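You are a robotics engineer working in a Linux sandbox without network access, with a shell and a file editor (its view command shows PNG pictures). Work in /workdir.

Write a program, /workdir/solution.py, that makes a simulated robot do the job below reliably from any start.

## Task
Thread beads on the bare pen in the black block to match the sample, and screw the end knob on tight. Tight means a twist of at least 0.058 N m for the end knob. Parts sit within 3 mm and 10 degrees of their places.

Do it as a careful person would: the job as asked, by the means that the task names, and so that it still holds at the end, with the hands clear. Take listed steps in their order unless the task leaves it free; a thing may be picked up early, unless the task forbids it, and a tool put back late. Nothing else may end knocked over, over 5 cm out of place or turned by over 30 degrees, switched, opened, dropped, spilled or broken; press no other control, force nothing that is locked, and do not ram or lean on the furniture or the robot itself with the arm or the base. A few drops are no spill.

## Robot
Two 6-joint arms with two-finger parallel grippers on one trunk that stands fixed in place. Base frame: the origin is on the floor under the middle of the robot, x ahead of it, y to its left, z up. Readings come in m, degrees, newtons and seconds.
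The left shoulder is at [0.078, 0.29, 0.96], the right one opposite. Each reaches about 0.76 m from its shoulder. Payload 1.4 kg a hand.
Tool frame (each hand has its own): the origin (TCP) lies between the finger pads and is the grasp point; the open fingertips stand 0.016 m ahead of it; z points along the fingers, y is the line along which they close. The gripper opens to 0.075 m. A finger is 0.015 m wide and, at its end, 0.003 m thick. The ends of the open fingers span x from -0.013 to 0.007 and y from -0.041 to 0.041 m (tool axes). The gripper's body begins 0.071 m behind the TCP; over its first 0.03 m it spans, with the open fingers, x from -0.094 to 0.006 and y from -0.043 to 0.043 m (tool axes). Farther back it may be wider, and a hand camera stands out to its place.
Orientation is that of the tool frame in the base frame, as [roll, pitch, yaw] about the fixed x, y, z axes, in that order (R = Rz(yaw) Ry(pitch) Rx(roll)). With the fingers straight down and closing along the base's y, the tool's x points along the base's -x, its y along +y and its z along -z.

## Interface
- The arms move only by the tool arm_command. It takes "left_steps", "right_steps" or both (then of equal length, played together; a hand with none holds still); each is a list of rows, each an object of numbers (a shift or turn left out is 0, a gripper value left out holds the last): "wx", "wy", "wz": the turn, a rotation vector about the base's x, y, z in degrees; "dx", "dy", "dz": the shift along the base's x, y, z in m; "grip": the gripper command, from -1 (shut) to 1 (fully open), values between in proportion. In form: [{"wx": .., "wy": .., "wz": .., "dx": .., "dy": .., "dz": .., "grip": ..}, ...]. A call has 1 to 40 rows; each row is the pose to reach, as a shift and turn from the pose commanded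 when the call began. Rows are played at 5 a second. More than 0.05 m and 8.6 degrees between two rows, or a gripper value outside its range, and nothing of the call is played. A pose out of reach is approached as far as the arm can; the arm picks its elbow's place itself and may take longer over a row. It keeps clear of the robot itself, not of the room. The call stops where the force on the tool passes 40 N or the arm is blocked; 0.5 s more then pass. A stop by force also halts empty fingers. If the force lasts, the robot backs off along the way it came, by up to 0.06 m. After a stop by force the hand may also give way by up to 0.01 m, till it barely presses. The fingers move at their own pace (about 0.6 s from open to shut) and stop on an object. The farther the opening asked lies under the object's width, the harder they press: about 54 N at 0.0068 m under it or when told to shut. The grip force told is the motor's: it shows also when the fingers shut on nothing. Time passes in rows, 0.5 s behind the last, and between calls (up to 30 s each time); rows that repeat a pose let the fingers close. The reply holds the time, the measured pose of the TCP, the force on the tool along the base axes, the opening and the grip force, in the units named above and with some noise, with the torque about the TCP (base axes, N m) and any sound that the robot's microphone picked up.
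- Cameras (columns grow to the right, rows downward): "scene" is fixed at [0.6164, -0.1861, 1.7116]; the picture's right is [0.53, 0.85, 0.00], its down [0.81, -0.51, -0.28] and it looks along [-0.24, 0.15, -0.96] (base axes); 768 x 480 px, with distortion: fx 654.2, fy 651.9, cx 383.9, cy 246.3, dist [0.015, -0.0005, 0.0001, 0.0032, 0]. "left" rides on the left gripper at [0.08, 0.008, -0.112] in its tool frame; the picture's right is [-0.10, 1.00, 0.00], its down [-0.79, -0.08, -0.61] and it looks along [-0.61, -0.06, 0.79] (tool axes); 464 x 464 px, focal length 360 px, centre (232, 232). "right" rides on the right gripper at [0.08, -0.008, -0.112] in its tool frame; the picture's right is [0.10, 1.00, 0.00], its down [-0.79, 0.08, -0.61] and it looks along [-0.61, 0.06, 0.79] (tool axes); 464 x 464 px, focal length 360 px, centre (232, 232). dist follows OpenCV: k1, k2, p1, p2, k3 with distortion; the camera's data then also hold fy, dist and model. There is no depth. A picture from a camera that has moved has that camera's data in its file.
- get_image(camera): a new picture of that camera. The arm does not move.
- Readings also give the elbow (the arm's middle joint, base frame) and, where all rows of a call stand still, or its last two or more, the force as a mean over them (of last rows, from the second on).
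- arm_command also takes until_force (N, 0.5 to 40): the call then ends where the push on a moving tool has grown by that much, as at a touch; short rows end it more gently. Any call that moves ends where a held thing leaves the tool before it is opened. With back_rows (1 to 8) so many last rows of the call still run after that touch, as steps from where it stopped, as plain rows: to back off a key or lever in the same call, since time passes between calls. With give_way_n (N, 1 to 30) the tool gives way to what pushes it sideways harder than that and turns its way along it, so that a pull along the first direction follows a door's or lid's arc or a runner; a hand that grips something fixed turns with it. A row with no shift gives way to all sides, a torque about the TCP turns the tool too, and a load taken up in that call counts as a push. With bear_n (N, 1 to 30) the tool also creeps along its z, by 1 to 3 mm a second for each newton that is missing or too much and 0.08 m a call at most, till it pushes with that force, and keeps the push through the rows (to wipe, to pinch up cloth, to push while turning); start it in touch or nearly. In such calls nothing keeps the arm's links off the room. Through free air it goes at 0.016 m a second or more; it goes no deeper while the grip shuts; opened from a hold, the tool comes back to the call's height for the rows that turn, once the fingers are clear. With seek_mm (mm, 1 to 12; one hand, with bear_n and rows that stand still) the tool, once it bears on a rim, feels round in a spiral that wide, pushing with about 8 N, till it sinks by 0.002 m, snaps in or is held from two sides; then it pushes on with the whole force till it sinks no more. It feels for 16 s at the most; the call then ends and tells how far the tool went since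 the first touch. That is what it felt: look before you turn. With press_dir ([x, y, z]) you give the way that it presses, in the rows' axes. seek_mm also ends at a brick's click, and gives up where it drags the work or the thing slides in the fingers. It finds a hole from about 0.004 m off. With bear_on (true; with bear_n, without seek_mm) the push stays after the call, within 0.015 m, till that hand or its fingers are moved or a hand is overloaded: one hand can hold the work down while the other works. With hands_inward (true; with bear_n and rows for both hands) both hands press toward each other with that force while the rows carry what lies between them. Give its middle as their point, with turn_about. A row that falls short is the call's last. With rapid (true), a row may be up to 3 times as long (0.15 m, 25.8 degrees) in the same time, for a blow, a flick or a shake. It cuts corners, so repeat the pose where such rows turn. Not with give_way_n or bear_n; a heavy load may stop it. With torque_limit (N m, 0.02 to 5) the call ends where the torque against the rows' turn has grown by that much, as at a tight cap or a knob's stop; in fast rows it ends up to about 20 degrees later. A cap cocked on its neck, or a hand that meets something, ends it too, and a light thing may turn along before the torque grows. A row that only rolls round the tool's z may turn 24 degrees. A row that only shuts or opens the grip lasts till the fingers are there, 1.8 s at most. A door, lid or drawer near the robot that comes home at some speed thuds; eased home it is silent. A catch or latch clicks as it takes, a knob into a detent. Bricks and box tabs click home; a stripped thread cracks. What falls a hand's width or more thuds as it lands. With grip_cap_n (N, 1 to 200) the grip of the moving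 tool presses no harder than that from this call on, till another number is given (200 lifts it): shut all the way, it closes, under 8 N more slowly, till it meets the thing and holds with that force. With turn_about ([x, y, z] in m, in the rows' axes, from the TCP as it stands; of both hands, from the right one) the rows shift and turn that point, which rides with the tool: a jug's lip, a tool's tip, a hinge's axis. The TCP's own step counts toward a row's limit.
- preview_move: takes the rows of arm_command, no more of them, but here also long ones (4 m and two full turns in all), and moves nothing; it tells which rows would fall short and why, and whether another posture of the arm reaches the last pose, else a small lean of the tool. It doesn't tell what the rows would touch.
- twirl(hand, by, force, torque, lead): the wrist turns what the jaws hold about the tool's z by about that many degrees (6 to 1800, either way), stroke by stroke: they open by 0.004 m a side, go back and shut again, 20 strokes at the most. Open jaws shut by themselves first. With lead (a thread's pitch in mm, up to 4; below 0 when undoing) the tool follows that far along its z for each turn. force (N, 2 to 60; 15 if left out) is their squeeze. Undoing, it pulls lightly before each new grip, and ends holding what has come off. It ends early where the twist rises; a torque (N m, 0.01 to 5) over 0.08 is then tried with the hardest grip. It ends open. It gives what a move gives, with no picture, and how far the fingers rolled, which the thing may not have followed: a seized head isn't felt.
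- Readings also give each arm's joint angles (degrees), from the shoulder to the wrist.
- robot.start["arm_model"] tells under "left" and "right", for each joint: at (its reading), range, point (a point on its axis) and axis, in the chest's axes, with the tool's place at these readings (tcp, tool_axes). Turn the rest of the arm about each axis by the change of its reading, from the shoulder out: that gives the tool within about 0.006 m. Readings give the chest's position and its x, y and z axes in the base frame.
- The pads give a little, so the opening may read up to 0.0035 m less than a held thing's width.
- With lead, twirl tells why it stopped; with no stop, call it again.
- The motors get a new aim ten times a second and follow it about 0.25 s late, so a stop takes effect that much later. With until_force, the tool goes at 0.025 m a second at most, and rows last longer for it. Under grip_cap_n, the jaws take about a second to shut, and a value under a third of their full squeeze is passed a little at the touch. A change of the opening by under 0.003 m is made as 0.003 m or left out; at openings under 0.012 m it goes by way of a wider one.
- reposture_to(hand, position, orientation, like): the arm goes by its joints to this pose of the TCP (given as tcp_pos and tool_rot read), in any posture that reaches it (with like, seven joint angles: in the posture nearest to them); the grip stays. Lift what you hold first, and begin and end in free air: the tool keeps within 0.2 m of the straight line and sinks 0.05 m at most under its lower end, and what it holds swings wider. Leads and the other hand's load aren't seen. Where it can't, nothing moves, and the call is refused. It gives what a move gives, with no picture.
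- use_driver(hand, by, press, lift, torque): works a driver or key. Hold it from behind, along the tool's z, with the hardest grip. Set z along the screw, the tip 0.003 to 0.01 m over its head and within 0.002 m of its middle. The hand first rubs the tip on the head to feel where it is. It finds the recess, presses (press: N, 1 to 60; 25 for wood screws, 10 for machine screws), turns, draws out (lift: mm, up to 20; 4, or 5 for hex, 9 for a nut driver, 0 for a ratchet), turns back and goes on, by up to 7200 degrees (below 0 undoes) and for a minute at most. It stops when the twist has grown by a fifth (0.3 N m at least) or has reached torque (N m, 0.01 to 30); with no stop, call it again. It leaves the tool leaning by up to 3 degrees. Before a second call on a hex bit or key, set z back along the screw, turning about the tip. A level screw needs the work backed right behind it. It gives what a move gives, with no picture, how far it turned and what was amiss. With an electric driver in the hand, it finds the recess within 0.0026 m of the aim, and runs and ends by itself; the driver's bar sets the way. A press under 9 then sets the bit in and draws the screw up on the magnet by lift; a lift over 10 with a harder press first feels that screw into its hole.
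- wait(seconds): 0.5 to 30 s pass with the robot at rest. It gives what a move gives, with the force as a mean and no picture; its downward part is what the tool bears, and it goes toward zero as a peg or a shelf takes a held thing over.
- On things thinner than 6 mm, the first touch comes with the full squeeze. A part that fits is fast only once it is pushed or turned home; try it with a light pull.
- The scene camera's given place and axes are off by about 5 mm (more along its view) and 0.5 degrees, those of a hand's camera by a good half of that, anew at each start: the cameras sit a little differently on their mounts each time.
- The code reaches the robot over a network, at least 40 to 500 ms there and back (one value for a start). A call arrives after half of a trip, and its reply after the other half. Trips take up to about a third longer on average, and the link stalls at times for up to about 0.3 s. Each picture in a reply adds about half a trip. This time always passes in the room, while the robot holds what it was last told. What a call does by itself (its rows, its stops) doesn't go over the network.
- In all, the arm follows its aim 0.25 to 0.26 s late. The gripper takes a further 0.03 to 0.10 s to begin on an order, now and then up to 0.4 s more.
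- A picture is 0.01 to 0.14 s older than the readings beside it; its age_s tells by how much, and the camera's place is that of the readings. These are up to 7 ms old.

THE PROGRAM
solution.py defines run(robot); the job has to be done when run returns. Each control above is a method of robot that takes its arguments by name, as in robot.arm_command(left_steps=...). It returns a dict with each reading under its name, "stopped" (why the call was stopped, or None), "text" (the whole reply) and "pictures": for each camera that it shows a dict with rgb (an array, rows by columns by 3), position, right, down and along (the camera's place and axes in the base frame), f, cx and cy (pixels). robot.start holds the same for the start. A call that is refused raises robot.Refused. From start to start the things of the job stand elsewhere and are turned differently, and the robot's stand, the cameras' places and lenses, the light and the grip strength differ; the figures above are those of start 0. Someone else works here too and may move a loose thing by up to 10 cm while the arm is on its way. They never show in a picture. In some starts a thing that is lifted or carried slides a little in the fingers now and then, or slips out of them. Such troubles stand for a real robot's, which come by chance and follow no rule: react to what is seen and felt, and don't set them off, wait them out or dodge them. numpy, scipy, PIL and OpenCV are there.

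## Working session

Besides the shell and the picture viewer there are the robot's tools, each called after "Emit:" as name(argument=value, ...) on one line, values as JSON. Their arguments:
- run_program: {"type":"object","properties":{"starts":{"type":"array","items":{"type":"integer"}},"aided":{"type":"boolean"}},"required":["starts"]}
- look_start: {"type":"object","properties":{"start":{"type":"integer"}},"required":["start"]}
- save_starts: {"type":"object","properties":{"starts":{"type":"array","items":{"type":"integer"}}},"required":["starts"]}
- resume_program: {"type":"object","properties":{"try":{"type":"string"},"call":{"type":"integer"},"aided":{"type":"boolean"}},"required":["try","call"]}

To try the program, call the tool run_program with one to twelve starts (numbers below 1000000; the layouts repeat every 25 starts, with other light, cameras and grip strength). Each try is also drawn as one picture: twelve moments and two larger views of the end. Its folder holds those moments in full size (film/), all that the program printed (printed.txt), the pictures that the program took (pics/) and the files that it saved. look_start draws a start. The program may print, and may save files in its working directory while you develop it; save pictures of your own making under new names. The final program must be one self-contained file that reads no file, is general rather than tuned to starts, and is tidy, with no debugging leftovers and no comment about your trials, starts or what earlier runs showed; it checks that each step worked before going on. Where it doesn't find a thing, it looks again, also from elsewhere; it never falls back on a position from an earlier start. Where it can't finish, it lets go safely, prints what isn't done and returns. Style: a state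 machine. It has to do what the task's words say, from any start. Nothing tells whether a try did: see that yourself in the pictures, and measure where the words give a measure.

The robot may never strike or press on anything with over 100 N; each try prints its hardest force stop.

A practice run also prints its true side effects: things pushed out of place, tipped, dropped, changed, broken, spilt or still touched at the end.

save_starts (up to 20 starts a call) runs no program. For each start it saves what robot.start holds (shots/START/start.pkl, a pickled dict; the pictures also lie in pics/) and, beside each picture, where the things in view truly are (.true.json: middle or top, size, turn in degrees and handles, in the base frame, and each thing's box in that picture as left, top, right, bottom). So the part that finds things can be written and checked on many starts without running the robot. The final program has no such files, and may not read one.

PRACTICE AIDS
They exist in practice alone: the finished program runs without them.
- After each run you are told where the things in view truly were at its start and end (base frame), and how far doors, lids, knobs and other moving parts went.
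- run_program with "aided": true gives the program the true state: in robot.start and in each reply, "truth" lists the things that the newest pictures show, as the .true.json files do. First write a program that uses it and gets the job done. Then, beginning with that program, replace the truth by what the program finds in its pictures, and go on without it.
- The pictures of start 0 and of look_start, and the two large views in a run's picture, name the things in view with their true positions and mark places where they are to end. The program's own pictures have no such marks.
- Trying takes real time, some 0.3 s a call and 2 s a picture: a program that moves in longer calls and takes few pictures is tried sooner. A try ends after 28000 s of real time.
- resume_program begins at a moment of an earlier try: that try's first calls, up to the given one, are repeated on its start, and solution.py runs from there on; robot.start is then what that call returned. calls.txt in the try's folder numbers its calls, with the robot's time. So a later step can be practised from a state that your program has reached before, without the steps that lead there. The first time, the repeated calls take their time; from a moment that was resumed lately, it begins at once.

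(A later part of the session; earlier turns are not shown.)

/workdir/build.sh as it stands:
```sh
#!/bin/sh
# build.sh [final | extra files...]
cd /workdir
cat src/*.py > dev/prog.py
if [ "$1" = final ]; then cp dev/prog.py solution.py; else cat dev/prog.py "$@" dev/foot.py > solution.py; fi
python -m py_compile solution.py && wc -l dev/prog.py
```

```bash
cd /workdir; cat src/a_head.py src/c_rig.py src/f_ground.py; cat dev/foot.py
```

```text
"""Thread beads on the bare pen to match the sample, and screw the end knob on tight.

Both hand cameras first survey the table, which also calibrates the arms. Each part is then
picked under its hand's camera and lined up over the rod while the other hand watches from the
side. The knob is screwed on by swinging the hand about the rod until the wrist feels it tight.

Lengths are in metres and angles in radians. A "read" pose is what the motors report; every
other pose is a true one, in a frame whose table top lies at TABLE.
"""
from collections import Counter, namedtuple
from itertools import product

import cv2
import numpy as np
from scipy.spatial.transform import Rotation

MM, DEG = 1e-3, np.pi / 180
UP = np.array([0.0, 0.0, 1.0])
TABLE = 0.74
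CRUISE = TABLE + 0.21                      # fingertip height that clears the pen and the sample
BOARD, BLOCK = 10 * MM, 48 * MM            # the heights of a pin board and of a pen's block
COLLAR, TIP = TABLE + 80 * MM, TABLE + 158 * MM    # where the pen's rod begins and ends
ROD = 1.5 * MM                             # its radius
TIGHT = 0.058                              # N m
OPEN, AJAR = 75 * MM, 34 * MM              # gripper openings
CORNER = np.array([5, 0, 16]) * MM         # between the fingertips' corners on the camera's side, tool frame
HEEL = np.array([-6, 0, 16]) * MM          # and between their other corners
NAIL = np.array([-1, 3.5, 12]) * MM        # on the back of a shut fingertip


class Trouble(Exception):
    """A step did not work out."""


# ---------------------------------------------------------------- geometry

class Pose(namedtuple("Pose", "p R")):
    """A position and its axes (columns)."""

    def at(self, local):
        return self.p + np.asarray(local) @ self.R.T

    def local(self, point):
        return (np.asarray(point) - self.p) @ self.R

    def moved(self, shift):
        return Pose(self.p + shift, self.R)

    def times(self, other):
        return Pose(self.at(other.p), self.R @ other.R)

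    def inverse(self):
        return Pose(-self.p @ self.R, self.R.T)


def norm(v):
    return np.linalg.norm(v, axis=-1)


def unit(v):
    return v / np.linalg.norm(v, axis=-1, keepdims=True)


def flat(v):
    return v * np.array([1.0, 1.0, 0.0])


def wrap(angle, period=2 * np.pi):
    return (angle + period / 2) % period - period / 2


def skew(v):
    return np.array([[0, -v[2], v[1]], [v[2], 0, -v[0]], [-v[1], v[0], 0]])


def turn(vector):
    return cv2.Rodrigues(np.asarray(vector, float))[0]


def turn_between(start, end):
    return Rotation.from_matrix(end @ start.T).as_rotvec()


def damped(matrix, wanted, damping):
    return np.linalg.solve(matrix.T @ matrix + damping * np.eye(matrix.shape[1]), matrix.T @ wanted)


def heading(azimuth):
    return np.array([np.cos(azimuth), np.sin(azimuth), 0.0])


def azimuth_of(v):
    return np.arctan2(v[1], v[0])


def hand_pose(point, azimuth, tilt, offset=CORNER, roll=0.0):
    """The pose that puts `offset` (tool frame) at `point`, fingers leaning toward `azimuth`."""
    axes = turn(UP * azimuth) @ turn([0, np.pi - tilt, 0]) @ turn(UP * roll)
    return Pose(point - axes @ offset, axes)


class Rig:
    """Moves the two arms and takes their pictures."""

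    LEVERS = np.array([0.76, 0.76, 0.55, 0.3, 0.2, 0.02])    # bounds on the TCP's way per radian
    EASINGS = sorted(product(np.arange(0, 0.12, 0.003), np.arange(0, 45, 4) * DEG), key=lambda e: e[0] + 0.3 * e[1])

    def __init__(self, robot):
        self.robot = robot
        self.arms = [Arm(name, robot.start) for name in ("left", "right")]
        self.ground = Ground()
        self.towers = []                # balls that cover the pen and the sample

    def anchor(self, arm):
        """Command the arm to where it stands, so that its aim is known exactly."""
        orientation = Rotation.from_matrix(arm.read.R).as_euler("xyz", degrees=True)
        reply = self.robot.reposture_to(hand=arm.name, position=arm.read.p.tolist(), orientation=orientation.tolist(),
                                        like=np.insert(arm.q / DEG, 2, 0).tolist())
        arm.aim = arm.q
        arm.update(reply)

    def other(self, arm):
        return self.arms[arm is self.arms[0]]

    def look(self, arm):
        return View(arm, self.robot.get_image(camera=arm.name)["pictures"][arm.name])

    def steps(self, start, path):
        """A joint path, divided so finely that each step makes one row."""
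        steps = []
        for end in path:
            way = abs(end - start)
            count = int(max(way @ self.LEVERS / 0.048, way.sum() / (8.4 * DEG))) + 1
            steps += list(np.linspace(start, end, count + 1)[1:])
            start = end
        return steps

    def move(self, arm, path, opening=None, **options):
        """Lead the arm's aim along a joint path and let it come to rest."""
        steps, arm.landed = self.steps(arm.aim, [*path, path[-1]]), False
        while steps:
            batch, steps = steps[:40], steps[40:]
            start, rows = arm.chain(arm.aim)[2], []
            for q in batch:
                tool = arm.chain(q)[2]
                values = np.r_[tool.p - start.p, turn_between(start.R, tool.R) / DEG]
                rows.append(dict(zip(("dx", "dy", "dz", "wx", "wy", "wz"), values.tolist())))
                if opening is not None:
                    rows[-1]["grip"] = float(np.clip(2 * opening / OPEN - 1, -1, 1))
            reply = self.robot.arm_command(**{arm.name + "_steps": rows}, **options)
            arm.update(reply, batch)
            self.other(arm).update(reply)
            arm.aim = batch[-1]
            if reply["stopped"] or "out of reach" in reply["text"] or norm(tool.p - arm.read.p) > 0.04:
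                raise Trouble(f"the {arm.name} arm stopped: {reply['stopped'] or 'it fell short'}")

    def grip(self, arm, opening, force=200):
        self.move(arm, [arm.aim] * 2, opening, grip_cap_n=force)

    def mean_twist(self, arm, count):
        """The torque on the resting tool about the vertical, as the mean of some readings."""
        return np.mean([self.robot.wait(seconds=0.5)[arm.name + "_ft_torque"][2] for _ in range(count)])

    def follow(self, arm, path, opening=None):
        """Take the joints themselves along a path, aiming ahead of it by their drag."""
        steps = np.array([arm.q] + self.steps(arm.q, path))
        lead, aims = np.clip(arm.aim - arm.q, -arm.DRAG, arm.DRAG), []
        for step, change in zip(steps[1:], np.diff(steps, axis=0)):
            lead = np.clip(lead + 4 * change, -arm.DRAG, arm.DRAG)
            aims.append(step + lead)
        self.move(arm, aims, opening)

    def joints(self, arm, pose):
        q = arm.solve(pose, 0)
        if q is None:
            raise Trouble(f"a move is out of the {arm.name} arm's reach")
        return q

    def line(self, arm, start, end):
        """Joint angles along the straight way between two true poses."""
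        swing = turn_between(start.R, end.R)
        count = int(max(norm(end.p - start.p) / 0.02, norm(swing) / (6 * DEG))) + 1
        return [self.joints(arm, Pose(start.p + part * (end.p - start.p), turn(part * swing) @ start.R))
                for part in np.arange(1, count + 1) / count]

    def climb(self, arm, pose):
        """Joint angles from a true pose up to cruising height; the hand draws back or leans as it must."""
        height, outward, path = max(0, CRUISE - pose.at(CORNER)[2]), heading(arm.bearing(pose.p)), []
        back, axis = outward * np.sign(0.3 - arm.distance(pose.p)), np.cross(outward, UP)
        for lift in np.linspace(0, height, int(height / 0.02) + 2):
            ways = (arm.solve(Pose(pose.p + lift * UP + shift * back, turn(lean * axis) @ pose.R), 2 * DEG * (lift > 0))
                    for shift, lean in self.EASINGS)
            path.append(next((q for q in ways if q is not None), None))
            if path[-1] is None:
                raise Trouble(f"a move is out of the {arm.name} arm's reach")
        return path

    def can_descend(self, arm, pose, opening):
        """Whether the hand can come down to a true pose past everything that stands."""
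        try:
            return all(self.ground.room(arm.balls(q, opening), self.towers) > 0 for q in self.climb(arm, pose)[2:])
        except Trouble:
            return False

    def rise(self, arm):
        if arm.pose.at(CORNER)[2] < CRUISE - 5 * MM:
            self.follow(arm, self.climb(arm, arm.pose)[1:])

    def gap(self, arm, q, width, other_q=None):
        """The room between this arm at q and the other one."""
        other = self.other(arm)
        return gap_between(arm.balls(q, width), other.balls(other.q if other_q is None else other_q, other.width))

    def travel(self, arm, goal, opening=None):
        """Go up, across and down to a true pose, clear of the other arm."""
        rise, fall = self.climb(arm, arm.pose)[1:], self.climb(arm, goal)[::-1]
        for via in [[]] + [[arm.solve(arm.home(bearing * DEG))] for bearing in (-5, 25)]:
            across = self.steps(rise[-1], via + fall[:1])
            rooms = [min(self.gap(arm, q, arm.width) - 0.012, self.ground.room(arm.balls(q, arm.width), self.towers))
                     for q in rise[-1:] + across]
            if min(rooms) > min(0, rooms[0] - 2 * MM):
                return self.follow(arm, rise + across + fall[1:], opening)
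        raise Trouble(f"the {arm.name} arm has no free way")

    def land(self, arm, offset, point, level, height):
        """Stop a point of the tool at a place, within a level and a height tolerance if it can.

        Friction makes small steps uneven, so each try comes in briskly from above.
        """
        aim = arm.q + arm.change(point - arm.pose.at(offset))
        run_up = arm.run_up(aim)
        aim += arm.aim - arm.q if arm.landed else -np.sign(run_up) * arm.DRAG
        for attempt in range(7):
            if aim[2] < arm.STRAIGHT:
                raise Trouble(f"a place is out of the {arm.name} arm's reach")
            self.move(arm, [aim + part * run_up for part in (1, 1, 2 / 3, 1 / 3, 0)])
            arm.landed, arm.sense = True, -np.sign(run_up)
            miss = point - arm.pose.at(offset)
            note("    land", miss * 1e3, (point - arm.crossing(offset, point[2])) * 1e3)
            if norm(point - arm.crossing(offset, point[2])) < level and abs(miss[2]) < height:
                break
            aim = aim + arm.change(miss) * (0.5 if attempt else 0.8)

    def hover(self, arm, offset, point, height, tolerance):
        """Stop at a height over a place, so that sinking leads to it."""
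        fall = arm.fall(offset)
        self.land(arm, offset, point + height * fall / fall[2], tolerance, 2.5 * MM)

    def dip(self, arm, angle):
        """Turn the shoulder alone downward; its drag grows with the arm's reach."""
        drag = (0.3 + 1.15 * arm.distance(arm.pose.p)) * DEG
        self.move(arm, [arm.q + np.eye(6)[1] * part * (drag + angle) for part in (0.3, 0.5, 0.7, 0.85, 1)])

    def sink(self, arm, offset, height):
        """Lower a point of the tool to a height, on the line that the shoulder gives it."""
        self.dip(arm, (height - arm.pose.at(offset)[2]) / arm.fall(offset)[2])

    def touch_down(self, arm):
        """Sink until the fingertips rest lightly on what is under them, and return its height."""
        def lowest():
            return arm.pose.at([CORNER, HEEL])[:, 2].min() - abs(arm.pose.R[2, 1]) * arm.width / 2

        for _ in range(7):
            shoulder, height = arm.q[1], lowest()
            self.dip(arm, 0.8 * DEG)
            note("    touch %.2f %.1f" % ((arm.q[1] - shoulder) / DEG, lowest() * 1e3), DEV['calls'][-1][2][arm.name + '_contact_force'])
            if arm.q[1] - shoulder < 0.25 * DEG or height - lowest() < 0.5 * MM:
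                return lowest()
        raise Trouble("the fingertips do not meet the table")

    def parking(self, arm):
        """The pose in which an arm waits, clear of the walls."""
        perches = (arm.perch(bearing) for bearing in np.radians([-10, 0, 10, 20]))
        return next((pose for pose in perches if self.ground.room(arm.balls(arm.solve(pose), OPEN)) > 0.04), arm.home())

    def park(self, arm):
        pose = self.parking(arm)
        if norm(arm.pose.p - pose.p) > 0.03:
            self.travel(arm, pose)


def gap_between(first, second):
    return np.min(norm(first[:, None, :3] - second[:, :3]) - first[:, None, 3] - second[:, 3])


# ---------------------------------------------------------------- obstacles

class Ground:
    """What stands on the table: the columns that no view saw through to its green."""

    CELL, ORIGIN, SIZE = 4 * MM, np.array([-0.2, -0.9]), (300, 450)
    TRUNK = np.array([[0.162, 0.45, 0.865], [0.06, 0.15, 2]])    # corners of the robot's plate and mast
    LEVELS = np.array([2, 36, 56, 90, 130, 175]) * MM           # heights that are tested
    TOPS = np.array([17, 50, 90, 130, 175, 300, np.inf]) * MM   # of what is left there; then the walls
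    WALL_MARGIN = 12 * MM                                       # a wall may stand short of the green's edge

    def __init__(self):
        self.cells = np.dstack(np.indices(self.SIZE)) * self.CELL + self.ORIGIN
        self.trunk, self.distances = self.TRUNK, None
        self.clear()

    def clear(self):
        self.free = np.zeros((len(self.LEVELS), *self.SIZE), bool)
        self.wood = np.zeros(self.SIZE)     # the views' votes for a board

    def over(self, height):
        return np.dstack([self.cells, np.full(self.SIZE, TABLE + height)])

    def index(self, points):
        return tuple(np.clip(np.rint((points[:, :2] - self.ORIGIN) / self.CELL), 0, np.subtract(self.SIZE, 1)).astype(int).T)

    def carve(self, views, arms):
        """Add what some views show."""
        self.trunk = self.TRUNK + np.mean([arm.errors[12:15] for arm in arms], axis=0) * [1, 0, 1]
        for view in views:
            self.free |= [sample(view.table, view.project(self.over(height))) > 0.9 for height in self.LEVELS]
            self.wood += sample(2 * view.mask(WOOD) - 1, view.project(self.over(BOARD)))
        top = cv2.morphologyEx(np.uint8(self.free[0]), cv2.MORPH_OPEN, np.ones((7, 7)))
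        _, labels, stats, _ = cv2.connectedComponentsWithStats(top)
        corners = np.argwhere(labels == 1 + stats[1:, 4].argmax())
        stand = np.vstack([(arm.base[:2] + 0.13 * heading(a)[:2] - self.ORIGIN) / self.CELL
                           for arm in arms for a in np.arange(8) * np.pi / 4])
        self.top, self.room_mask = self.hull(corners), self.hull(np.vstack([corners, stand]))
        inner = (cv2.erode(self.top, np.ones((7, 7))) > 0) & (self.cells[..., 0] > self.trunk[0, 0] + 0.02)
        self.solid = ~np.logical_or.accumulate(self.free) & inner
        self.solid[1:] = [cv2.morphologyEx(np.uint8(level), cv2.MORPH_OPEN, np.ones((5, 5))) for level in self.solid[1:]]

    def forget(self, pens, parts):
        """Take out the pens above their blocks and the loose parts; balls stand for them instead."""
        boards = cv2.dilate(np.uint8(self.wood > 0), np.ones((3, 3))) > 0
        for place in pens:
            self.solid[2:, norm(self.cells - place[:2]) < 0.1] = False
        for part in parts:
            self.solid[0, (norm(self.cells - part.place[:2]) < part.kind.radius + 12 * MM) & ~boards] = False

    def hull(self, cells):
        outline = cv2.convexHull(np.int32(cells[:, ::-1]))
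        return cv2.fillConvexPoly(np.zeros(self.SIZE, np.uint8), outline, 1)

    def measure(self):
        """Work out each cell's distance from what stands up to each level; it is negative inside."""
        def reach(region):
            return np.maximum(cv2.distanceTransform(np.uint8(region), cv2.DIST_L2, 5) - 0.5, 0) * self.CELL

        self.distances = np.dstack([reach(~layer) - reach(layer) for layer in (*self.solid, self.room_mask == 0)])
        self.distances[..., -1] -= self.WALL_MARGIN

    def clearances(self, balls):
        """The room between each ball (columns) and what stands up to each level (rows)."""
        beside = sample(self.distances, (balls[None, :, 1::-1] - self.ORIGIN[::-1]) / self.CELL)[0].T
        above = balls[:, 2] - TABLE - self.TOPS[:, None]
        inside = np.minimum(np.maximum(beside, above), 0)
        return np.hypot(np.maximum(beside, 0), np.maximum(above, 0)) + inside - balls[:, 3]

    def room(self, balls, others=(), lowest=0):
        """The least room between an arm's balls and the obstacles, `others` among them.

        The fingers may reach below level `lowest`.
        """
        hand, body = balls[:HAND], balls[FINGERS:]
        outside = np.maximum(np.c_[hand[:, 0], abs(hand[:, 1]), hand[:, 2]] - self.trunk[:, None], 0)
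        least = min(np.min(norm(outside) - hand[:, 3]) - 16 * MM, np.min(body[:, 2] - body[:, 3]) - TABLE)
        if self.distances is None:
            return least
        room = self.clearances(balls)
        room[-1, HAND + 4:] = np.inf
        room[:lowest, :FINGERS] = np.inf
        return min(least, room.min(), gap_between(balls, np.array(others)) if len(others) else np.inf)

    def bare(self, place, radius):
        """Whether the table's green was seen all round a place."""
        return self.free[0][self.index(place + radius * np.array([heading(angle) for angle in range(6)]))].all()

    def shows(self, eye, point, others):
        """Whether nothing higher than a board stands between a camera and a point."""
        line = np.c_[np.linspace(point, eye, 12)[2:], np.full(10, 5 * MM)]
        return self.clearances(line)[1:].min() > 0 and gap_between(line, np.array(others)) > 0




# ---- dev only
import pickle, sys, traceback, time, resource
np.set_printoptions(precision=1, suppress=True, linewidth=200)
DEV = dict(calls=[], views=[], notes=[])
class Logged:
    def __init__(s, r): s._r = r; s.start = r.start; s.Refused = r.Refused; DEV['start'] = r.start; DEV['truth'] = r.start.get('truth')
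    def __getattr__(s, fn):
        def call(**k):
            r = getattr(s._r, fn)(**k)
            DEV['calls'].append((fn, k, {a: b for a, b in r.items() if a != 'pictures'}))
            if 'truth' in r: DEV['truth'] = r['truth']
            ex = [l for l in r['text'].split('\n') if l and not l.startswith(('left_', 'right_', 'chest', 'clock', 'taken', 'head pan', 'stops so far', 'left joints allow', 'right joints allow'))]
            if ex or r.get('stopped'): print('  !!', len(DEV['calls']), r.get('stopped'), str(ex)[:200])
            return r
        return call
NOTES = open("notes.txt", "w")
def note(*a): print(len(DEV["calls"]), *a, file=NOTES, flush=True)
_print = print
def print(*a, **k):
    _print(*a, **k)
    if "file" not in k: _print(len(DEV["calls"]), "##", *a, file=NOTES, flush=True)
_vi = View.__init__
def _view(s, arm, picture):
    _vi(s, arm, picture); s.id = len(DEV['views'])
    p = dict(picture); p['rgb'] = cv2.imencode('.png', p['rgb'])[1]
    DEV['views'].append(dict(arm=arm.name, q=arm.q, sense=arm.sense, width=arm.width, picture=p, truth=DEV['truth'], call=len(DEV['calls']),
        tag=[f.name for f in traceback.extract_stack()[-6:-2]], errors=arm.errors.copy(), tips=arm.tips.copy(), table=arm.table_colour))
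_run = run
def run(robot):
    View.__init__ = _view; t = time.time(); c = time.process_time()
    try: _run(Logged(robot))
    except Exception: traceback.print_exc(file=sys.stdout)
    finally:
        print('calls', len(DEV['calls']), 'views', len(DEV['views']), 'real %.0f cpu %.0f rss %d' % (time.time() - t, time.process_time() - c, resource.getrusage(0).ru_maxrss / 1024), resource.getrlimit(resource.RLIMIT_AS), resource.getrlimit(resource.RLIMIT_CPU))
        pickle.dump(DEV, open('dev.pkl', 'wb'))
```

```bash
cd /workdir; ./build.sh; rm -rf dev/src_050; cp -r src dev/src_050; df -h /workdir | tail -1
```

```text
1675 dev/prog.py
/dev/vda        252G   12G   70G  15% /
```

Emit:
run_program(starts=[417,423,412,424,410,422,401,404,405,407,414,420], aided=true)

```text
start 417: the program ran to its end; ended at 2751 s after 1090 calls; force stops 0; side effects: none; picture: runs/050_start417/film.png
truly, at the start (base frame, m): gold spacer bead middle [0.494, 0.131, 0.744], turned -143.0 degrees; purple round bead middle [0.62, 0.134, 0.747], turned -54.0 degrees; white faceted bead middle [0.448, 0.077, 0.745], turned -22.0 degrees; pink melon bead middle [0.469, 0.274, 0.748], turned 37.0 degrees; teal round bead middle [0.522, -0.098, 0.747], turned 75.0 degrees; end knob middle [0.491, -0.191, 0.748], turned -168.0 degrees; sliding lid middle [0.516, 0.462, 0.749], turned 0.0 degrees; pin board middle [0.547, -0.06, 0.747], turned -93.0 degrees; blue faceted bead middle [0.573, -0.061, 0.755], turned -93.0 degrees; bare pen middle [0.561, 0.06, 0.822], turned -90.0 degrees; pen block middle [0.561, 0.06, 0.764], turned -90.0 degrees
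truly, at the end (base frame, m): gold spacer bead middle [0.561, 0.06, 0.824], turned 144.0 degrees; purple round bead middle [0.561, 0.06, 0.835], turned -61.0 degrees; white faceted bead middle [0.561, 0.06, 0.847], turned -68.0 degrees; pink melon bead middle [0.561, 0.06, 0.86], turned -40.0 degrees; teal round bead middle [0.561, 0.06, 0.876], turned 27.0 degrees; gold spacer bead middle [0.561, 0.06, 0.887], turned 26.0 degrees; end knob middle [0.561, 0.061, 0.898], turned 82.0 degrees
sample: gold, purple, white, pink, teal, gold, knob
the gold is on the rod
the purple is on the rod
the white is on the rod
the pink is on the rod
the teal is on the rod
pick: the left arm stopped: it fell short
pick: the fingers do not get to the part
pick: the fingers do not get to the part
pick: the fingers do not get to the part
the gold is on the rod
the knob is on the rod
the knob's twist is 0.035 N m
the knob's twist is 0.032 N m
the knob's twist is 0.048 N m
the knob's twist is 0.056 N m
the knob's twist is 0.089 N m
the knob's twist is 0.075 N m
done: the beads match the sample and the knob is tight
calls 1090 views 153 real 1747 cpu 42 rss 314 (-1, -1) (-1, -1)

start 423: the program ran to its end; ended at 1929 s after 832 calls; force stops 0; side effects: none; picture: runs/050_start423/film.png
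truly, at the start (base frame, m): gold spacer bead middle [0.467, 0.161, 0.744], turned 156.0 degrees; purple round bead middle [0.548, 0.211, 0.747], turned 56.0 degrees; white faceted bead middle [0.431, -0.087, 0.745], turned -147.0 degrees; pink melon bead middle [0.428, 0.121, 0.748], turned 150.0 degrees; teal round bead middle [0.5, 0.353, 0.747], turned 84.0 degrees; gold spacer bead middle [0.586, 0.043, 0.744], turned -161.0 degrees; end knob middle [0.705, -0.036, 0.748], turned -112.0 degrees; pin board middle [0.529, -0.02, 0.747], turned -90.0 degrees; sliding lid middle [0.516, 0.512, 0.749], turned 0.0 degrees; blue faceted bead middle [0.555, -0.02, 0.755], turned -90.0 degrees; bare pen middle [0.561, 0.11, 0.822], turned -90.0 degrees; pen block middle [0.561, 0.11, 0.764], turned -90.0 degrees
truly, at the end (base frame, m): gold spacer bead middle [0.563, 0.11, 0.824], turned 96.0 degrees; purple round bead middle [0.563, 0.11, 0.835], turned 87.0 degrees; white faceted bead middle [0.563, 0.11, 0.847], turned 176.0 degrees; pink melon bead middle [0.563, 0.11, 0.86], turned 92.0 degrees; teal round bead middle [0.563, 0.11, 0.876], turned -7.0 degrees; gold spacer bead middle [0.563, 0.11, 0.887], turned -156.0 degrees; end knob middle [0.563, 0.111, 0.898], turned -167.0 degrees
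sample: gold, purple, white, pink, teal, gold, knob
the gold is on the rod
the purple is on the rod
the white is on the rod
the pink is on the rod
the teal is on the rod
the gold is on the rod
the knob is on the rod
the knob's twist is 0.042 N m
the knob's twist is 0.060 N m
the knob's twist is 0.057 N m
the knob's twist is 0.082 N m
the knob's twist is 0.091 N m
done: the beads match the sample and the knob is tight
calls 832 views 91 real 1466 cpu 27 rss 307 (-1, -1) (-1, -1)

start 412: the program ran to its end; ended at 2136 s after 863 calls; force stops 0; side effects: none; picture: runs/050_start412/film.png
truly, at the start (base frame, m): gold spacer bead middle [0.221, -0.375, 0.744], turned -118.0 degrees; purple round bead middle [0.299, -0.249, 0.747], turned -26.0 degrees; white faceted bead middle [0.357, -0.409, 0.755], turned -130.0 degrees; pink melon bead middle [0.497, -0.348, 0.748], turned 24.0 degrees; teal round bead middle [0.352, -0.289, 0.747], turned 77.0 degrees; gold spacer bead middle [0.536, -0.061, 0.744], turned -76.0 degrees; end knob middle [0.355, -0.19, 0.748], turned 61.0 degrees; pin board middle [0.325, -0.353, 0.747], turned -135.0 degrees; blue faceted bead middle [0.343, -0.371, 0.755], turned -135.0 degrees; bare pen middle [0.439, -0.284, 0.822], turned -135.0 degrees; pen block middle [0.439, -0.284, 0.764], turned -135.0 degrees; pin board middle [0.508, -0.169, 0.747], turned -135.0 degrees; yellow round bead middle [0.564, -0.224, 0.757], turned -135.0 degrees
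truly, at the end (base frame, m): gold spacer bead middle [0.441, -0.285, 0.887], turned -44.0 degrees; purple round bead middle [0.441, -0.285, 0.835], turned -35.0 degrees; white faceted bead middle [0.441, -0.285, 0.847], turned -48.0 degrees; pink melon bead middle [0.441, -0.285, 0.86], turned 21.0 degrees; teal round bead middle [0.441, -0.285, 0.876], turned 95.0 degrees; gold spacer bead middle [0.441, -0.285, 0.824], turned -49.0 degrees; end knob middle [0.441, -0.285, 0.898], turned -14.0 degrees
sample: gold, purple, white, pink, teal, gold, knob
the gold is on the rod
the purple is on the rod
the white is on the rod
the pink is on the rod
the teal is on the rod
the gold is on the rod
the knob is on the rod
the knob's twist is 0.024 N m
the knob's twist is 0.033 N m
the knob's twist is 0.062 N m
the knob's twist is 0.068 N m
the knob's twist is 0.061 N m
the knob's twist is 0.057 N m
the knob's twist is 0.087 N m
done: the beads match the sample and the knob is tight
calls 863 views 93 real 1498 cpu 27 rss 308 (-1, -1) (-1, -1)

start 424: the program ran to its end; ended at 2084 s after 822 calls; force stops 0; side effects: none; picture: runs/050_start424/film.png
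truly, at the start (base frame, m): gold spacer bead middle [0.362, -0.092, 0.744], turned 177.0 degrees; purple round bead middle [0.365, -0.307, 0.747], turned 129.0 degrees; white faceted bead middle [0.41, -0.448, 0.745], turned 149.0 degrees; pink melon bead middle [0.228, -0.21, 0.748], turned 70.0 degrees; teal round bead middle [0.292, -0.173, 0.747], turned 64.0 degrees; gold spacer bead middle [0.361, -0.163, 0.744], turned -169.0 degrees; end knob middle [0.402, -0.198, 0.748], turned 53.0 degrees; blue faceted bead middle [0.343, -0.371, 0.755], turned -135.0 degrees; bare pen middle [0.439, -0.284, 0.822], turned -135.0 degrees; pin board middle [0.324, -0.353, 0.747], turned -135.0 degrees; pen block middle [0.439, -0.284, 0.764], turned -135.0 degrees; pin board middle [0.508, -0.169, 0.747], turned -135.0 degrees; yellow round bead middle [0.564, -0.224, 0.757], turned -135.0 degrees
truly, at the end (base frame, m): gold spacer bead middle [0.44, -0.283, 0.887], turned -159.0 degrees; purple round bead middle [0.44, -0.283, 0.835], turned -167.0 degrees; white faceted bead middle [0.44, -0.283, 0.847], turned -97.0 degrees; pink melon bead middle [0.44, -0.283, 0.86], turned 22.0 degrees; teal round bead middle [0.44, -0.283, 0.876], turned 65.0 degrees; gold spacer bead middle [0.44, -0.283, 0.824], turned -127.0 degrees; end knob middle [0.44, -0.283, 0.898], turned -12.0 degrees
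sample: gold, purple, white, pink, teal, gold, knob
the gold is on the rod
the purple is on the rod
the white is on the rod
the pink is on the rod
the teal is on the rod
the gold is on the rod
the knob is on the rod
the knob's twist is 0.002 N m
the knob's twist is 0.036 N m
the knob's twist is 0.025 N m
the knob's twist is 0.050 N m
the knob's twist is 0.058 N m
the knob's twist is 0.078 N m
the knob's twist is 0.078 N m
done: the beads match the sample and the knob is tight
calls 822 views 91 real 1516 cpu 27 rss 308 (-1, -1) (-1, -1)

start 410: the program ran to its end; ended at 2574 s after 1078 calls; force stops 1, the hardest at 40 N; side effects: none; picture: runs/050_start410/film.png
truly, at the start (base frame, m): gold spacer bead middle [0.734, -0.038, 0.744], turned -95.0 degrees; purple round bead middle [0.38, 0.067, 0.747], turned 104.0 degrees; white faceted bead middle [0.482, 0.04, 0.745], turned -123.0 degrees; pink melon bead middle [0.469, -0.022, 0.748], turned -44.0 degrees; teal round bead middle [0.371, -0.079, 0.747], turned 6.0 degrees; gold spacer bead middle [0.661, 0.0, 0.744], turned -124.0 degrees; end knob middle [0.416, -0.056, 0.748], turned -157.0 degrees; pin board middle [0.529, -0.12, 0.747], turned -90.0 degrees; blue faceted bead middle [0.555, -0.12, 0.755], turned -90.0 degrees; bare pen middle [0.561, 0.01, 0.822], turned -90.0 degrees; pen block middle [0.561, 0.01, 0.764], turned -90.0 degrees; pin board middle [0.529, 0.14, 0.747], turned -90.0 degrees; yellow round bead middle [0.607, 0.14, 0.757], turned -90.0 degrees
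truly, at the end (base frame, m): gold spacer bead middle [0.564, 0.01, 0.887], turned -58.0 degrees; purple round bead middle [0.564, 0.01, 0.835], turned 68.0 degrees; white faceted bead middle [0.564, 0.01, 0.847], turned -167.0 degrees; pink melon bead middle [0.564, 0.01, 0.86], turned -84.0 degrees; teal round bead middle [0.564, 0.01, 0.876], turned -24.0 degrees; gold spacer bead middle [0.564, 0.01, 0.824], turned -94.0 degrees; end knob middle [0.564, 0.01, 0.898], turned 54.0 degrees
sample: gold, purple, white, pink, teal, gold, knob
the gold is on the rod
the purple is on the rod
the white is on the rod
the pink is on the rod
the teal is on the rod
pick: the gold is no longer where it was
  !! 299 stopped in row 2 (right hand): the force on the tool passed its limit at 40 N (the readings are from after the stop); the commanded pose is now the measured one ['stopped in row 2 (right hand): the force on the tool passed its limit at 40 N (the readings are from after the stop); the commanded pose is now the measured one']
pick: the right arm stopped: stopped in row 2 (right hand): the force on the tool passed its limit at 40 N (the readings are from after the stop); the commanded pose is now the measured one
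the gold is on the rod
the knob is on the rod
the knob's twist is 0.010 N m
the knob's twist is 0.009 N m
the knob's twist is -0.005 N m
the knob's twist is 0.013 N m
the knob's twist is 0.009 N m
the knob's twist is 0.038 N m
the knob's twist is 0.053 N m
the knob's twist is 0.057 N m
the knob's twist is 0.074 N m
the knob's twist is 0.071 N m
the knob's twist is 0.080 N m
done: the beads match the sample and the knob is tight
calls 1078 views 115 real 1724 cpu 35 rss 314 (-1, -1) (-1, -1)

start 422: the program ran to its end; ended at 2363 s after 932 calls; force stops 0; side effects: none; picture: runs/050_start422/film.png
truly, at the start (base frame, m): gold spacer bead middle [0.324, -0.051, 0.744], turned -6.0 degrees; purple round bead middle [0.335, -0.206, 0.747], turned 160.0 degrees; white faceted bead middle [0.63, -0.024, 0.745], turned -167.0 degrees; pink melon bead middle [0.448, 0.083, 0.748], turned 177.0 degrees; teal round bead middle [0.613, -0.201, 0.747], turned 67.0 degrees; gold spacer bead middle [0.323, -0.001, 0.744], turned -48.0 degrees; end knob middle [0.272, -0.188, 0.748], turned -120.0 degrees; bare pen middle [0.461, 0.01, 0.822], turned -90.0 degrees; pin board middle [0.429, -0.12, 0.747], turned -90.0 degrees; blue faceted bead middle [0.455, -0.12, 0.755], turned -90.0 degrees; pin board middle [0.429, 0.14, 0.747], turned -90.0 degrees; pen block middle [0.461, 0.01, 0.764], turned -90.0 degrees; yellow round bead middle [0.507, 0.14, 0.757], turned -90.0 degrees; sample stand middle [0.531, 0.244, 0.823], turned -85.0 degrees; sliding lid middle [0.416, 0.412, 0.749], turned 0.0 degrees
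truly, at the end (base frame, m): gold spacer bead middle [0.462, 0.009, 0.887], turned 7.0 degrees; purple round bead middle [0.462, 0.009, 0.835], turned 154.0 degrees; white faceted bead middle [0.462, 0.009, 0.847], turned -147.0 degrees; pink melon bead middle [0.462, 0.009, 0.86], turned -174.0 degrees; teal round bead middle [0.462, 0.009, 0.876], turned 100.0 degrees; gold spacer bead middle [0.462, 0.009, 0.824], turned -48.0 degrees; end knob middle [0.462, 0.009, 0.898], turned 121.0 degrees
sample: gold, purple, white, pink, teal, gold, knob
the gold is on the rod
the purple is on the rod
the white is on the rod
the pink is on the rod
the teal is on the rod
pick: the fingers do not hold the gold
the gold is on the rod
the knob is on the rod
the knob's twist is 0.016 N m
the knob's twist is 0.027 N m
the knob's twist is 0.042 N m
the knob's twist is 0.056 N m
the knob's twist is 0.051 N m
the knob's twist is 0.066 N m
the knob's twist is 0.065 N m
the knob's twist is 0.073 N m
the knob's twist is 0.069 N m
done: the beads match the sample and the knob is tight
calls 932 views 97 real 1742 cpu 33 rss 309 (-1, -1) (-1, -1)

start 401: the program ran to its end; ended at 2009 s after 797 calls; force stops 0; side effects: none; picture: runs/050_start401/film.png
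truly, at the start (base frame, m): gold spacer bead middle [0.355, 0.029, 0.744], turned 132.0 degrees; purple round bead middle [0.339, -0.129, 0.747], turned -64.0 degrees; white faceted bead middle [0.38, -0.061, 0.745], turned 146.0 degrees; pink melon bead middle [0.601, -0.033, 0.748], turned -105.0 degrees; teal round bead middle [0.446, 0.017, 0.747], turned -159.0 degrees; gold spacer bead middle [0.409, -0.229, 0.744], turned 81.0 degrees; end knob middle [0.678, -0.039, 0.748], turned -51.0 degrees; pin board middle [0.479, 0.09, 0.747], turned -90.0 degrees; pin board middle [0.479, -0.17, 0.747], turned -90.0 degrees; bare pen middle [0.511, -0.04, 0.822], turned -90.0 degrees; blue faceted bead middle [0.505, -0.17, 0.755], turned -90.0 degrees; pen block middle [0.511, -0.04, 0.764], turned -90.0 degrees; yellow round bead middle [0.557, 0.09, 0.757], turned -90.0 degrees; sliding lid middle [0.466, 0.362, 0.749], turned 0.0 degrees; sample stand middle [0.632, 0.181, 0.823], turned -101.0 degrees
truly, at the end (base frame, m): gold spacer bead middle [0.512, -0.039, 0.824], turned 110.0 degrees; purple round bead middle [0.512, -0.039, 0.835], turned -70.0 degrees; white faceted bead middle [0.512, -0.039, 0.847], turned 131.0 degrees; pink melon bead middle [0.512, -0.038, 0.86], turned -90.0 degrees; teal round bead middle [0.512, -0.039, 0.876], turned 170.0 degrees; gold spacer bead middle [0.512, -0.038, 0.887], turned 117.0 degrees; end knob middle [0.511, -0.038, 0.898], turned -116.0 degrees
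sample: gold, purple, white, pink, teal, gold, knob
the gold is on the rod
the purple is on the rod
the white is on the rod
the pink is on the rod
the teal is on the rod
the gold is on the rod
the knob is on the rod
the knob's twist is 0.048 N m
the knob's twist is 0.036 N m
the knob's twist is 0.061 N m
the knob's twist is 0.079 N m
the knob's twist is 0.074 N m
done: the beads match the sample and the knob is tight
calls 797 views 93 real 1601 cpu 27 rss 307 (-1, -1) (-1, -1)

start 404: the program ran to its end; ended at 2128 s after 947 calls; force stops 0; side effects: none; picture: runs/050_start404/film.png
truly, at the start (base frame, m): gold spacer bead middle [0.362, -0.196, 0.744], turned 24.0 degrees; purple round bead middle [0.293, 0.108, 0.747], turned -106.0 degrees; white faceted bead middle [0.281, 0.036, 0.745], turned -172.0 degrees; pink melon bead middle [0.38, 0.065, 0.748], turned -6.0 degrees; teal round bead middle [0.424, 0.299, 0.747], turned -112.0 degrees; gold spacer bead middle [0.402, 0.141, 0.744], turned 85.0 degrees; end knob middle [0.558, -0.045, 0.748], turned 156.0 degrees; pin board middle [0.429, 0.19, 0.747], turned -90.0 degrees; pin board middle [0.429, -0.07, 0.747], turned -90.0 degrees; bare pen middle [0.461, 0.06, 0.822], turned -90.0 degrees; blue faceted bead middle [0.455, -0.07, 0.755], turned -90.0 degrees; pen block middle [0.461, 0.06, 0.764], turned -90.0 degrees; yellow round bead middle [0.507, 0.19, 0.757], turned -90.0 degrees; sliding lid middle [0.416, 0.462, 0.749], turned 0.0 degrees; sample stand middle [0.614, 0.231, 0.823], turned -64.0 degrees
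truly, at the end (base frame, m): gold spacer bead middle [0.462, 0.06, 0.824], turned 26.0 degrees; purple round bead middle [0.462, 0.06, 0.835], turned -122.0 degrees; white faceted bead middle [0.462, 0.06, 0.847], turned -169.0 degrees; pink melon bead middle [0.462, 0.06, 0.86], turned -29.0 degrees; teal round bead middle [0.462, 0.06, 0.876], turned -173.0 degrees; gold spacer bead middle [0.462, 0.06, 0.887], turned 41.0 degrees; end knob middle [0.462, 0.06, 0.898], turned 106.0 degrees
sample: gold, purple, white, pink, teal, gold, knob
the gold is on the rod
pick: the fingers do not hold the purple
the purple is on the rod
the white is on the rod
the pink is on the rod
the teal is on the rod
the gold is on the rod
the knob is on the rod
the knob's twist is -0.001 N m
the knob's twist is 0.040 N m
the knob's twist is 0.055 N m
the knob's twist is 0.053 N m
the knob's twist is 0.073 N m
the knob's twist is 0.063 N m
the knob's twist is 0.088 N m
done: the beads match the sample and the knob is tight
calls 947 views 116 real 1533 cpu 34 rss 304 (-1, -1) (-1, -1)

start 405: the program ran to its end; ended at 1932 s after 821 calls; force stops 0; side effects: none; picture: runs/050_start405/film.png
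truly, at the start (base frame, m): gold spacer bead middle [0.312, 0.256, 0.744], turned 74.0 degrees; purple round bead middle [0.34, 0.06, 0.747], turned 3.0 degrees; white faceted bead middle [0.564, -0.025, 0.745], turned 15.0 degrees; pink melon bead middle [0.243, -0.045, 0.748], turned -62.0 degrees; teal round bead middle [0.518, -0.003, 0.747], turned -174.0 degrees; gold spacer bead middle [0.383, 0.019, 0.744], turned -133.0 degrees; end knob middle [0.48, -0.144, 0.748], turned 179.0 degrees; bare pen middle [0.461, 0.06, 0.822], turned -90.0 degrees; pen block middle [0.461, 0.06, 0.764], turned -90.0 degrees; pin board middle [0.429, 0.19, 0.747], turned -90.0 degrees; pin board middle [0.429, -0.07, 0.747], turned -90.0 degrees; blue faceted bead middle [0.455, -0.07, 0.755], turned -90.0 degrees; yellow round bead middle [0.507, 0.19, 0.757], turned -90.0 degrees; sample stand middle [0.411, 0.319, 0.823], turned -62.0 degrees; sliding lid middle [0.416, 0.462, 0.749], turned 0.0 degrees
truly, at the end (base frame, m): gold spacer bead middle [0.462, 0.059, 0.887], turned 66.0 degrees; purple round bead middle [0.462, 0.059, 0.835], turned -19.0 degrees; white faceted bead middle [0.462, 0.059, 0.847], turned 35.0 degrees; pink melon bead middle [0.462, 0.059, 0.86], turned -46.0 degrees; teal round bead middle [0.462, 0.059, 0.876], turned 177.0 degrees; gold spacer bead middle [0.462, 0.059, 0.824], turned -152.0 degrees; end knob middle [0.462, 0.06, 0.898], turned 48.0 degrees
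sample: gold, purple, white, pink, teal, gold, knob
the gold is on the rod
the purple is on the rod
the white is on the rod
the pink is on the rod
the teal is on the rod
the gold is on the rod
the knob is on the rod
the knob's twist is 0.007 N m
the knob's twist is 0.040 N m
the knob's twist is 0.048 N m
the knob's twist is 0.068 N m
the knob's twist is 0.079 N m
the knob's twist is 0.075 N m
done: the beads match the sample and the knob is tight
calls 821 views 95 real 1475 cpu 29 rss 308 (-1, -1) (-1, -1)

start 407: the program ran to its end; ended at 2184 s after 984 calls; force stops 0; side effects: none; picture: runs/050_start407/film.png
truly, at the start (base frame, m): gold spacer bead middle [0.652, -0.031, 0.744], turned -115.0 degrees; purple round bead middle [0.438, -0.063, 0.747], turned 80.0 degrees; white faceted bead middle [0.368, 0.166, 0.745], turned 50.0 degrees; pink melon bead middle [0.541, -0.262, 0.748], turned -140.0 degrees; teal round bead middle [0.355, -0.054, 0.747], turned 56.0 degrees; gold spacer bead middle [0.401, 0.036, 0.744], turned -142.0 degrees; end knob middle [0.325, -0.117, 0.748], turned -27.0 degrees; pin board middle [0.479, -0.17, 0.747], turned -90.0 degrees; bare pen middle [0.511, -0.04, 0.822], turned -90.0 degrees; blue faceted bead middle [0.505, -0.17, 0.755], turned -90.0 degrees; pen block middle [0.511, -0.04, 0.764], turned -90.0 degrees; pin board middle [0.479, 0.09, 0.747], turned -90.0 degrees; yellow round bead middle [0.557, 0.09, 0.757], turned -90.0 degrees; sample stand middle [0.59, 0.204, 0.823], turned -71.0 degrees; sliding lid middle [0.466, 0.362, 0.749], turned 0.0 degrees
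truly, at the end (base frame, m): gold spacer bead middle [0.515, -0.039, 0.887], turned -106.0 degrees; purple round bead middle [0.515, -0.039, 0.835], turned 98.0 degrees; white faceted bead middle [0.515, -0.039, 0.847], turned 36.0 degrees; pink melon bead middle [0.515, -0.039, 0.86], turned -100.0 degrees; teal round bead middle [0.515, -0.039, 0.876], turned 59.0 degrees; gold spacer bead middle [0.515, -0.039, 0.824], turned -136.0 degrees; end knob middle [0.515, -0.039, 0.898], turned -123.0 degrees
sample: gold, purple, white, pink, teal, gold, knob
the gold is on the rod
the purple is on the rod
the white is on the rod
the pink is on the rod
the teal is on the rod
the gold is on the rod
the knob is on the rod
the knob's twist is 0.012 N m
the knob's twist is 0.018 N m
the knob's twist is 0.033 N m
the knob's twist is 0.044 N m
the knob's twist is 0.048 N m
the knob's twist is 0.051 N m
the knob's twist is 0.060 N m
the knob's twist is 0.067 N m
the knob's twist is 0.069 N m
the knob's twist is 0.069 N m
the knob's twist is 0.074 N m
done: the beads match the sample and the knob is tight
calls 984 views 97 real 1572 cpu 29 rss 311 (-1, -1) (-1, -1)

start 414: the program ran to its end; ended at 1847 s after 810 calls; force stops 0; side effects: none; picture: runs/050_start414/film.png
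truly, at the start (base frame, m): gold spacer bead middle [0.416, 0.077, 0.744], turned -61.0 degrees; purple round bead middle [0.332, 0.029, 0.747], turned -67.0 degrees; white faceted bead middle [0.616, 0.015, 0.745], turned 6.0 degrees; pink melon bead middle [0.342, -0.056, 0.748], turned -136.0 degrees; teal round bead middle [0.376, 0.058, 0.747], turned -34.0 degrees; gold spacer bead middle [0.3, -0.09, 0.744], turned 33.0 degrees; end knob middle [0.463, -0.068, 0.748], turned -118.0 degrees; pin board middle [0.429, -0.12, 0.747], turned -90.0 degrees; pin board middle [0.429, 0.14, 0.747], turned -90.0 degrees; blue faceted bead middle [0.455, -0.12, 0.755], turned -90.0 degrees; bare pen middle [0.461, 0.01, 0.822], turned -90.0 degrees; pen block middle [0.461, 0.01, 0.764], turned -90.0 degrees; yellow round bead middle [0.507, 0.14, 0.757], turned -90.0 degrees; sample stand middle [0.599, 0.208, 0.823], turned -66.0 degrees; sliding lid middle [0.416, 0.412, 0.749], turned 0.0 degrees
truly, at the end (base frame, m): gold spacer bead middle [0.462, 0.009, 0.824], turned -90.0 degrees; purple round bead middle [0.462, 0.009, 0.835], turned -82.0 degrees; white faceted bead middle [0.462, 0.01, 0.847], turned -30.0 degrees; pink melon bead middle [0.462, 0.01, 0.86], turned -147.0 degrees; teal round bead middle [0.462, 0.01, 0.876], turned -61.0 degrees; gold spacer bead middle [0.462, 0.01, 0.887], turned 27.0 degrees; end knob middle [0.462, 0.01, 0.898], turned 139.0 degrees
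sample: gold, purple, white, pink, teal, gold, knob
the gold is on the rod
the purple is on the rod
the white is on the rod
the pink is on the rod
the teal is on the rod
the gold is on the rod
the knob is on the rod
the knob's twist is 0.020 N m
the knob's twist is 0.009 N m
the knob's twist is 0.034 N m
the knob's twist is 0.038 N m
the knob's twist is 0.062 N m
the knob's twist is 0.070 N m
the knob's twist is 0.082 N m
done: the beads match the sample and the knob is tight
calls 810 views 87 real 1341 cpu 30 rss 309 (-1, -1) (-1, -1)

start 420: the program ran to its end; ended at 1506 s after 518 calls; force stops 0; side effects: none; picture: runs/050_start420/film.png
truly, at the start (base frame, m): gold spacer bead middle [0.431, -0.081, 0.754], turned -118.0 degrees; purple round bead middle [0.281, 0.049, 0.747], turned 118.0 degrees; white faceted bead middle [0.404, -0.017, 0.745], turned 146.0 degrees; pink melon bead middle [0.285, -0.046, 0.748], turned -10.0 degrees; teal round bead middle [0.327, -0.165, 0.747], turned 99.0 degrees; gold spacer bead middle [0.389, 0.052, 0.744], turned 127.0 degrees; end knob middle [0.534, 0.085, 0.748], turned 165.0 degrees; sliding lid middle [0.416, 0.462, 0.749], turned 0.0 degrees; sample stand middle [0.431, 0.29, 0.823], turned -59.0 degrees; pin board middle [0.508, -0.116, 0.747], turned -107.0 degrees; bare pen middle [0.461, 0.06, 0.822], turned -90.0 degrees; blue faceted bead middle [0.532, -0.124, 0.755], turned -107.0 degrees; pen block middle [0.461, 0.06, 0.764], turned -90.0 degrees; wooden bead case middle [0.476, 0.68, 0.761], turned -90.0 degrees; pin board middle [0.429, 0.19, 0.747], turned -90.0 degrees; yellow round bead middle [0.507, 0.19, 0.757], turned -90.0 degrees
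truly, at the end (base frame, m): gold spacer bead middle [0.458, 0.061, 0.887], turned -124.0 degrees; purple round bead middle [0.459, 0.061, 0.835], turned 132.0 degrees; pink melon bead middle [0.459, 0.061, 0.86], turned -4.0 degrees; teal round bead middle [0.458, 0.061, 0.876], turned 109.0 degrees; end knob middle [0.442, 0.142, 0.747], turned 169.0 degrees
sample: gold, purple, white, pink, teal, gold, knob
the gold is on the rod
the purple is on the rod
the white is on the rod
the pink is on the rod
the teal is on the rod
the gold is on the rod
pick: the fingers do not hold the knob
pick: the fingers do not hold the knob
pick: the fingers do not hold the knob
pick: the fingers do not get to the part
pick: the fingers do not hold the knob
pick: the knob is no longer where it was
pick: the fingers do not hold the knob
not done: threading the knob, tightening the knob, the check against the sample
calls 518 views 161 real 721 cpu 50 rss 302 (-1, -1) (-1, -1)
```

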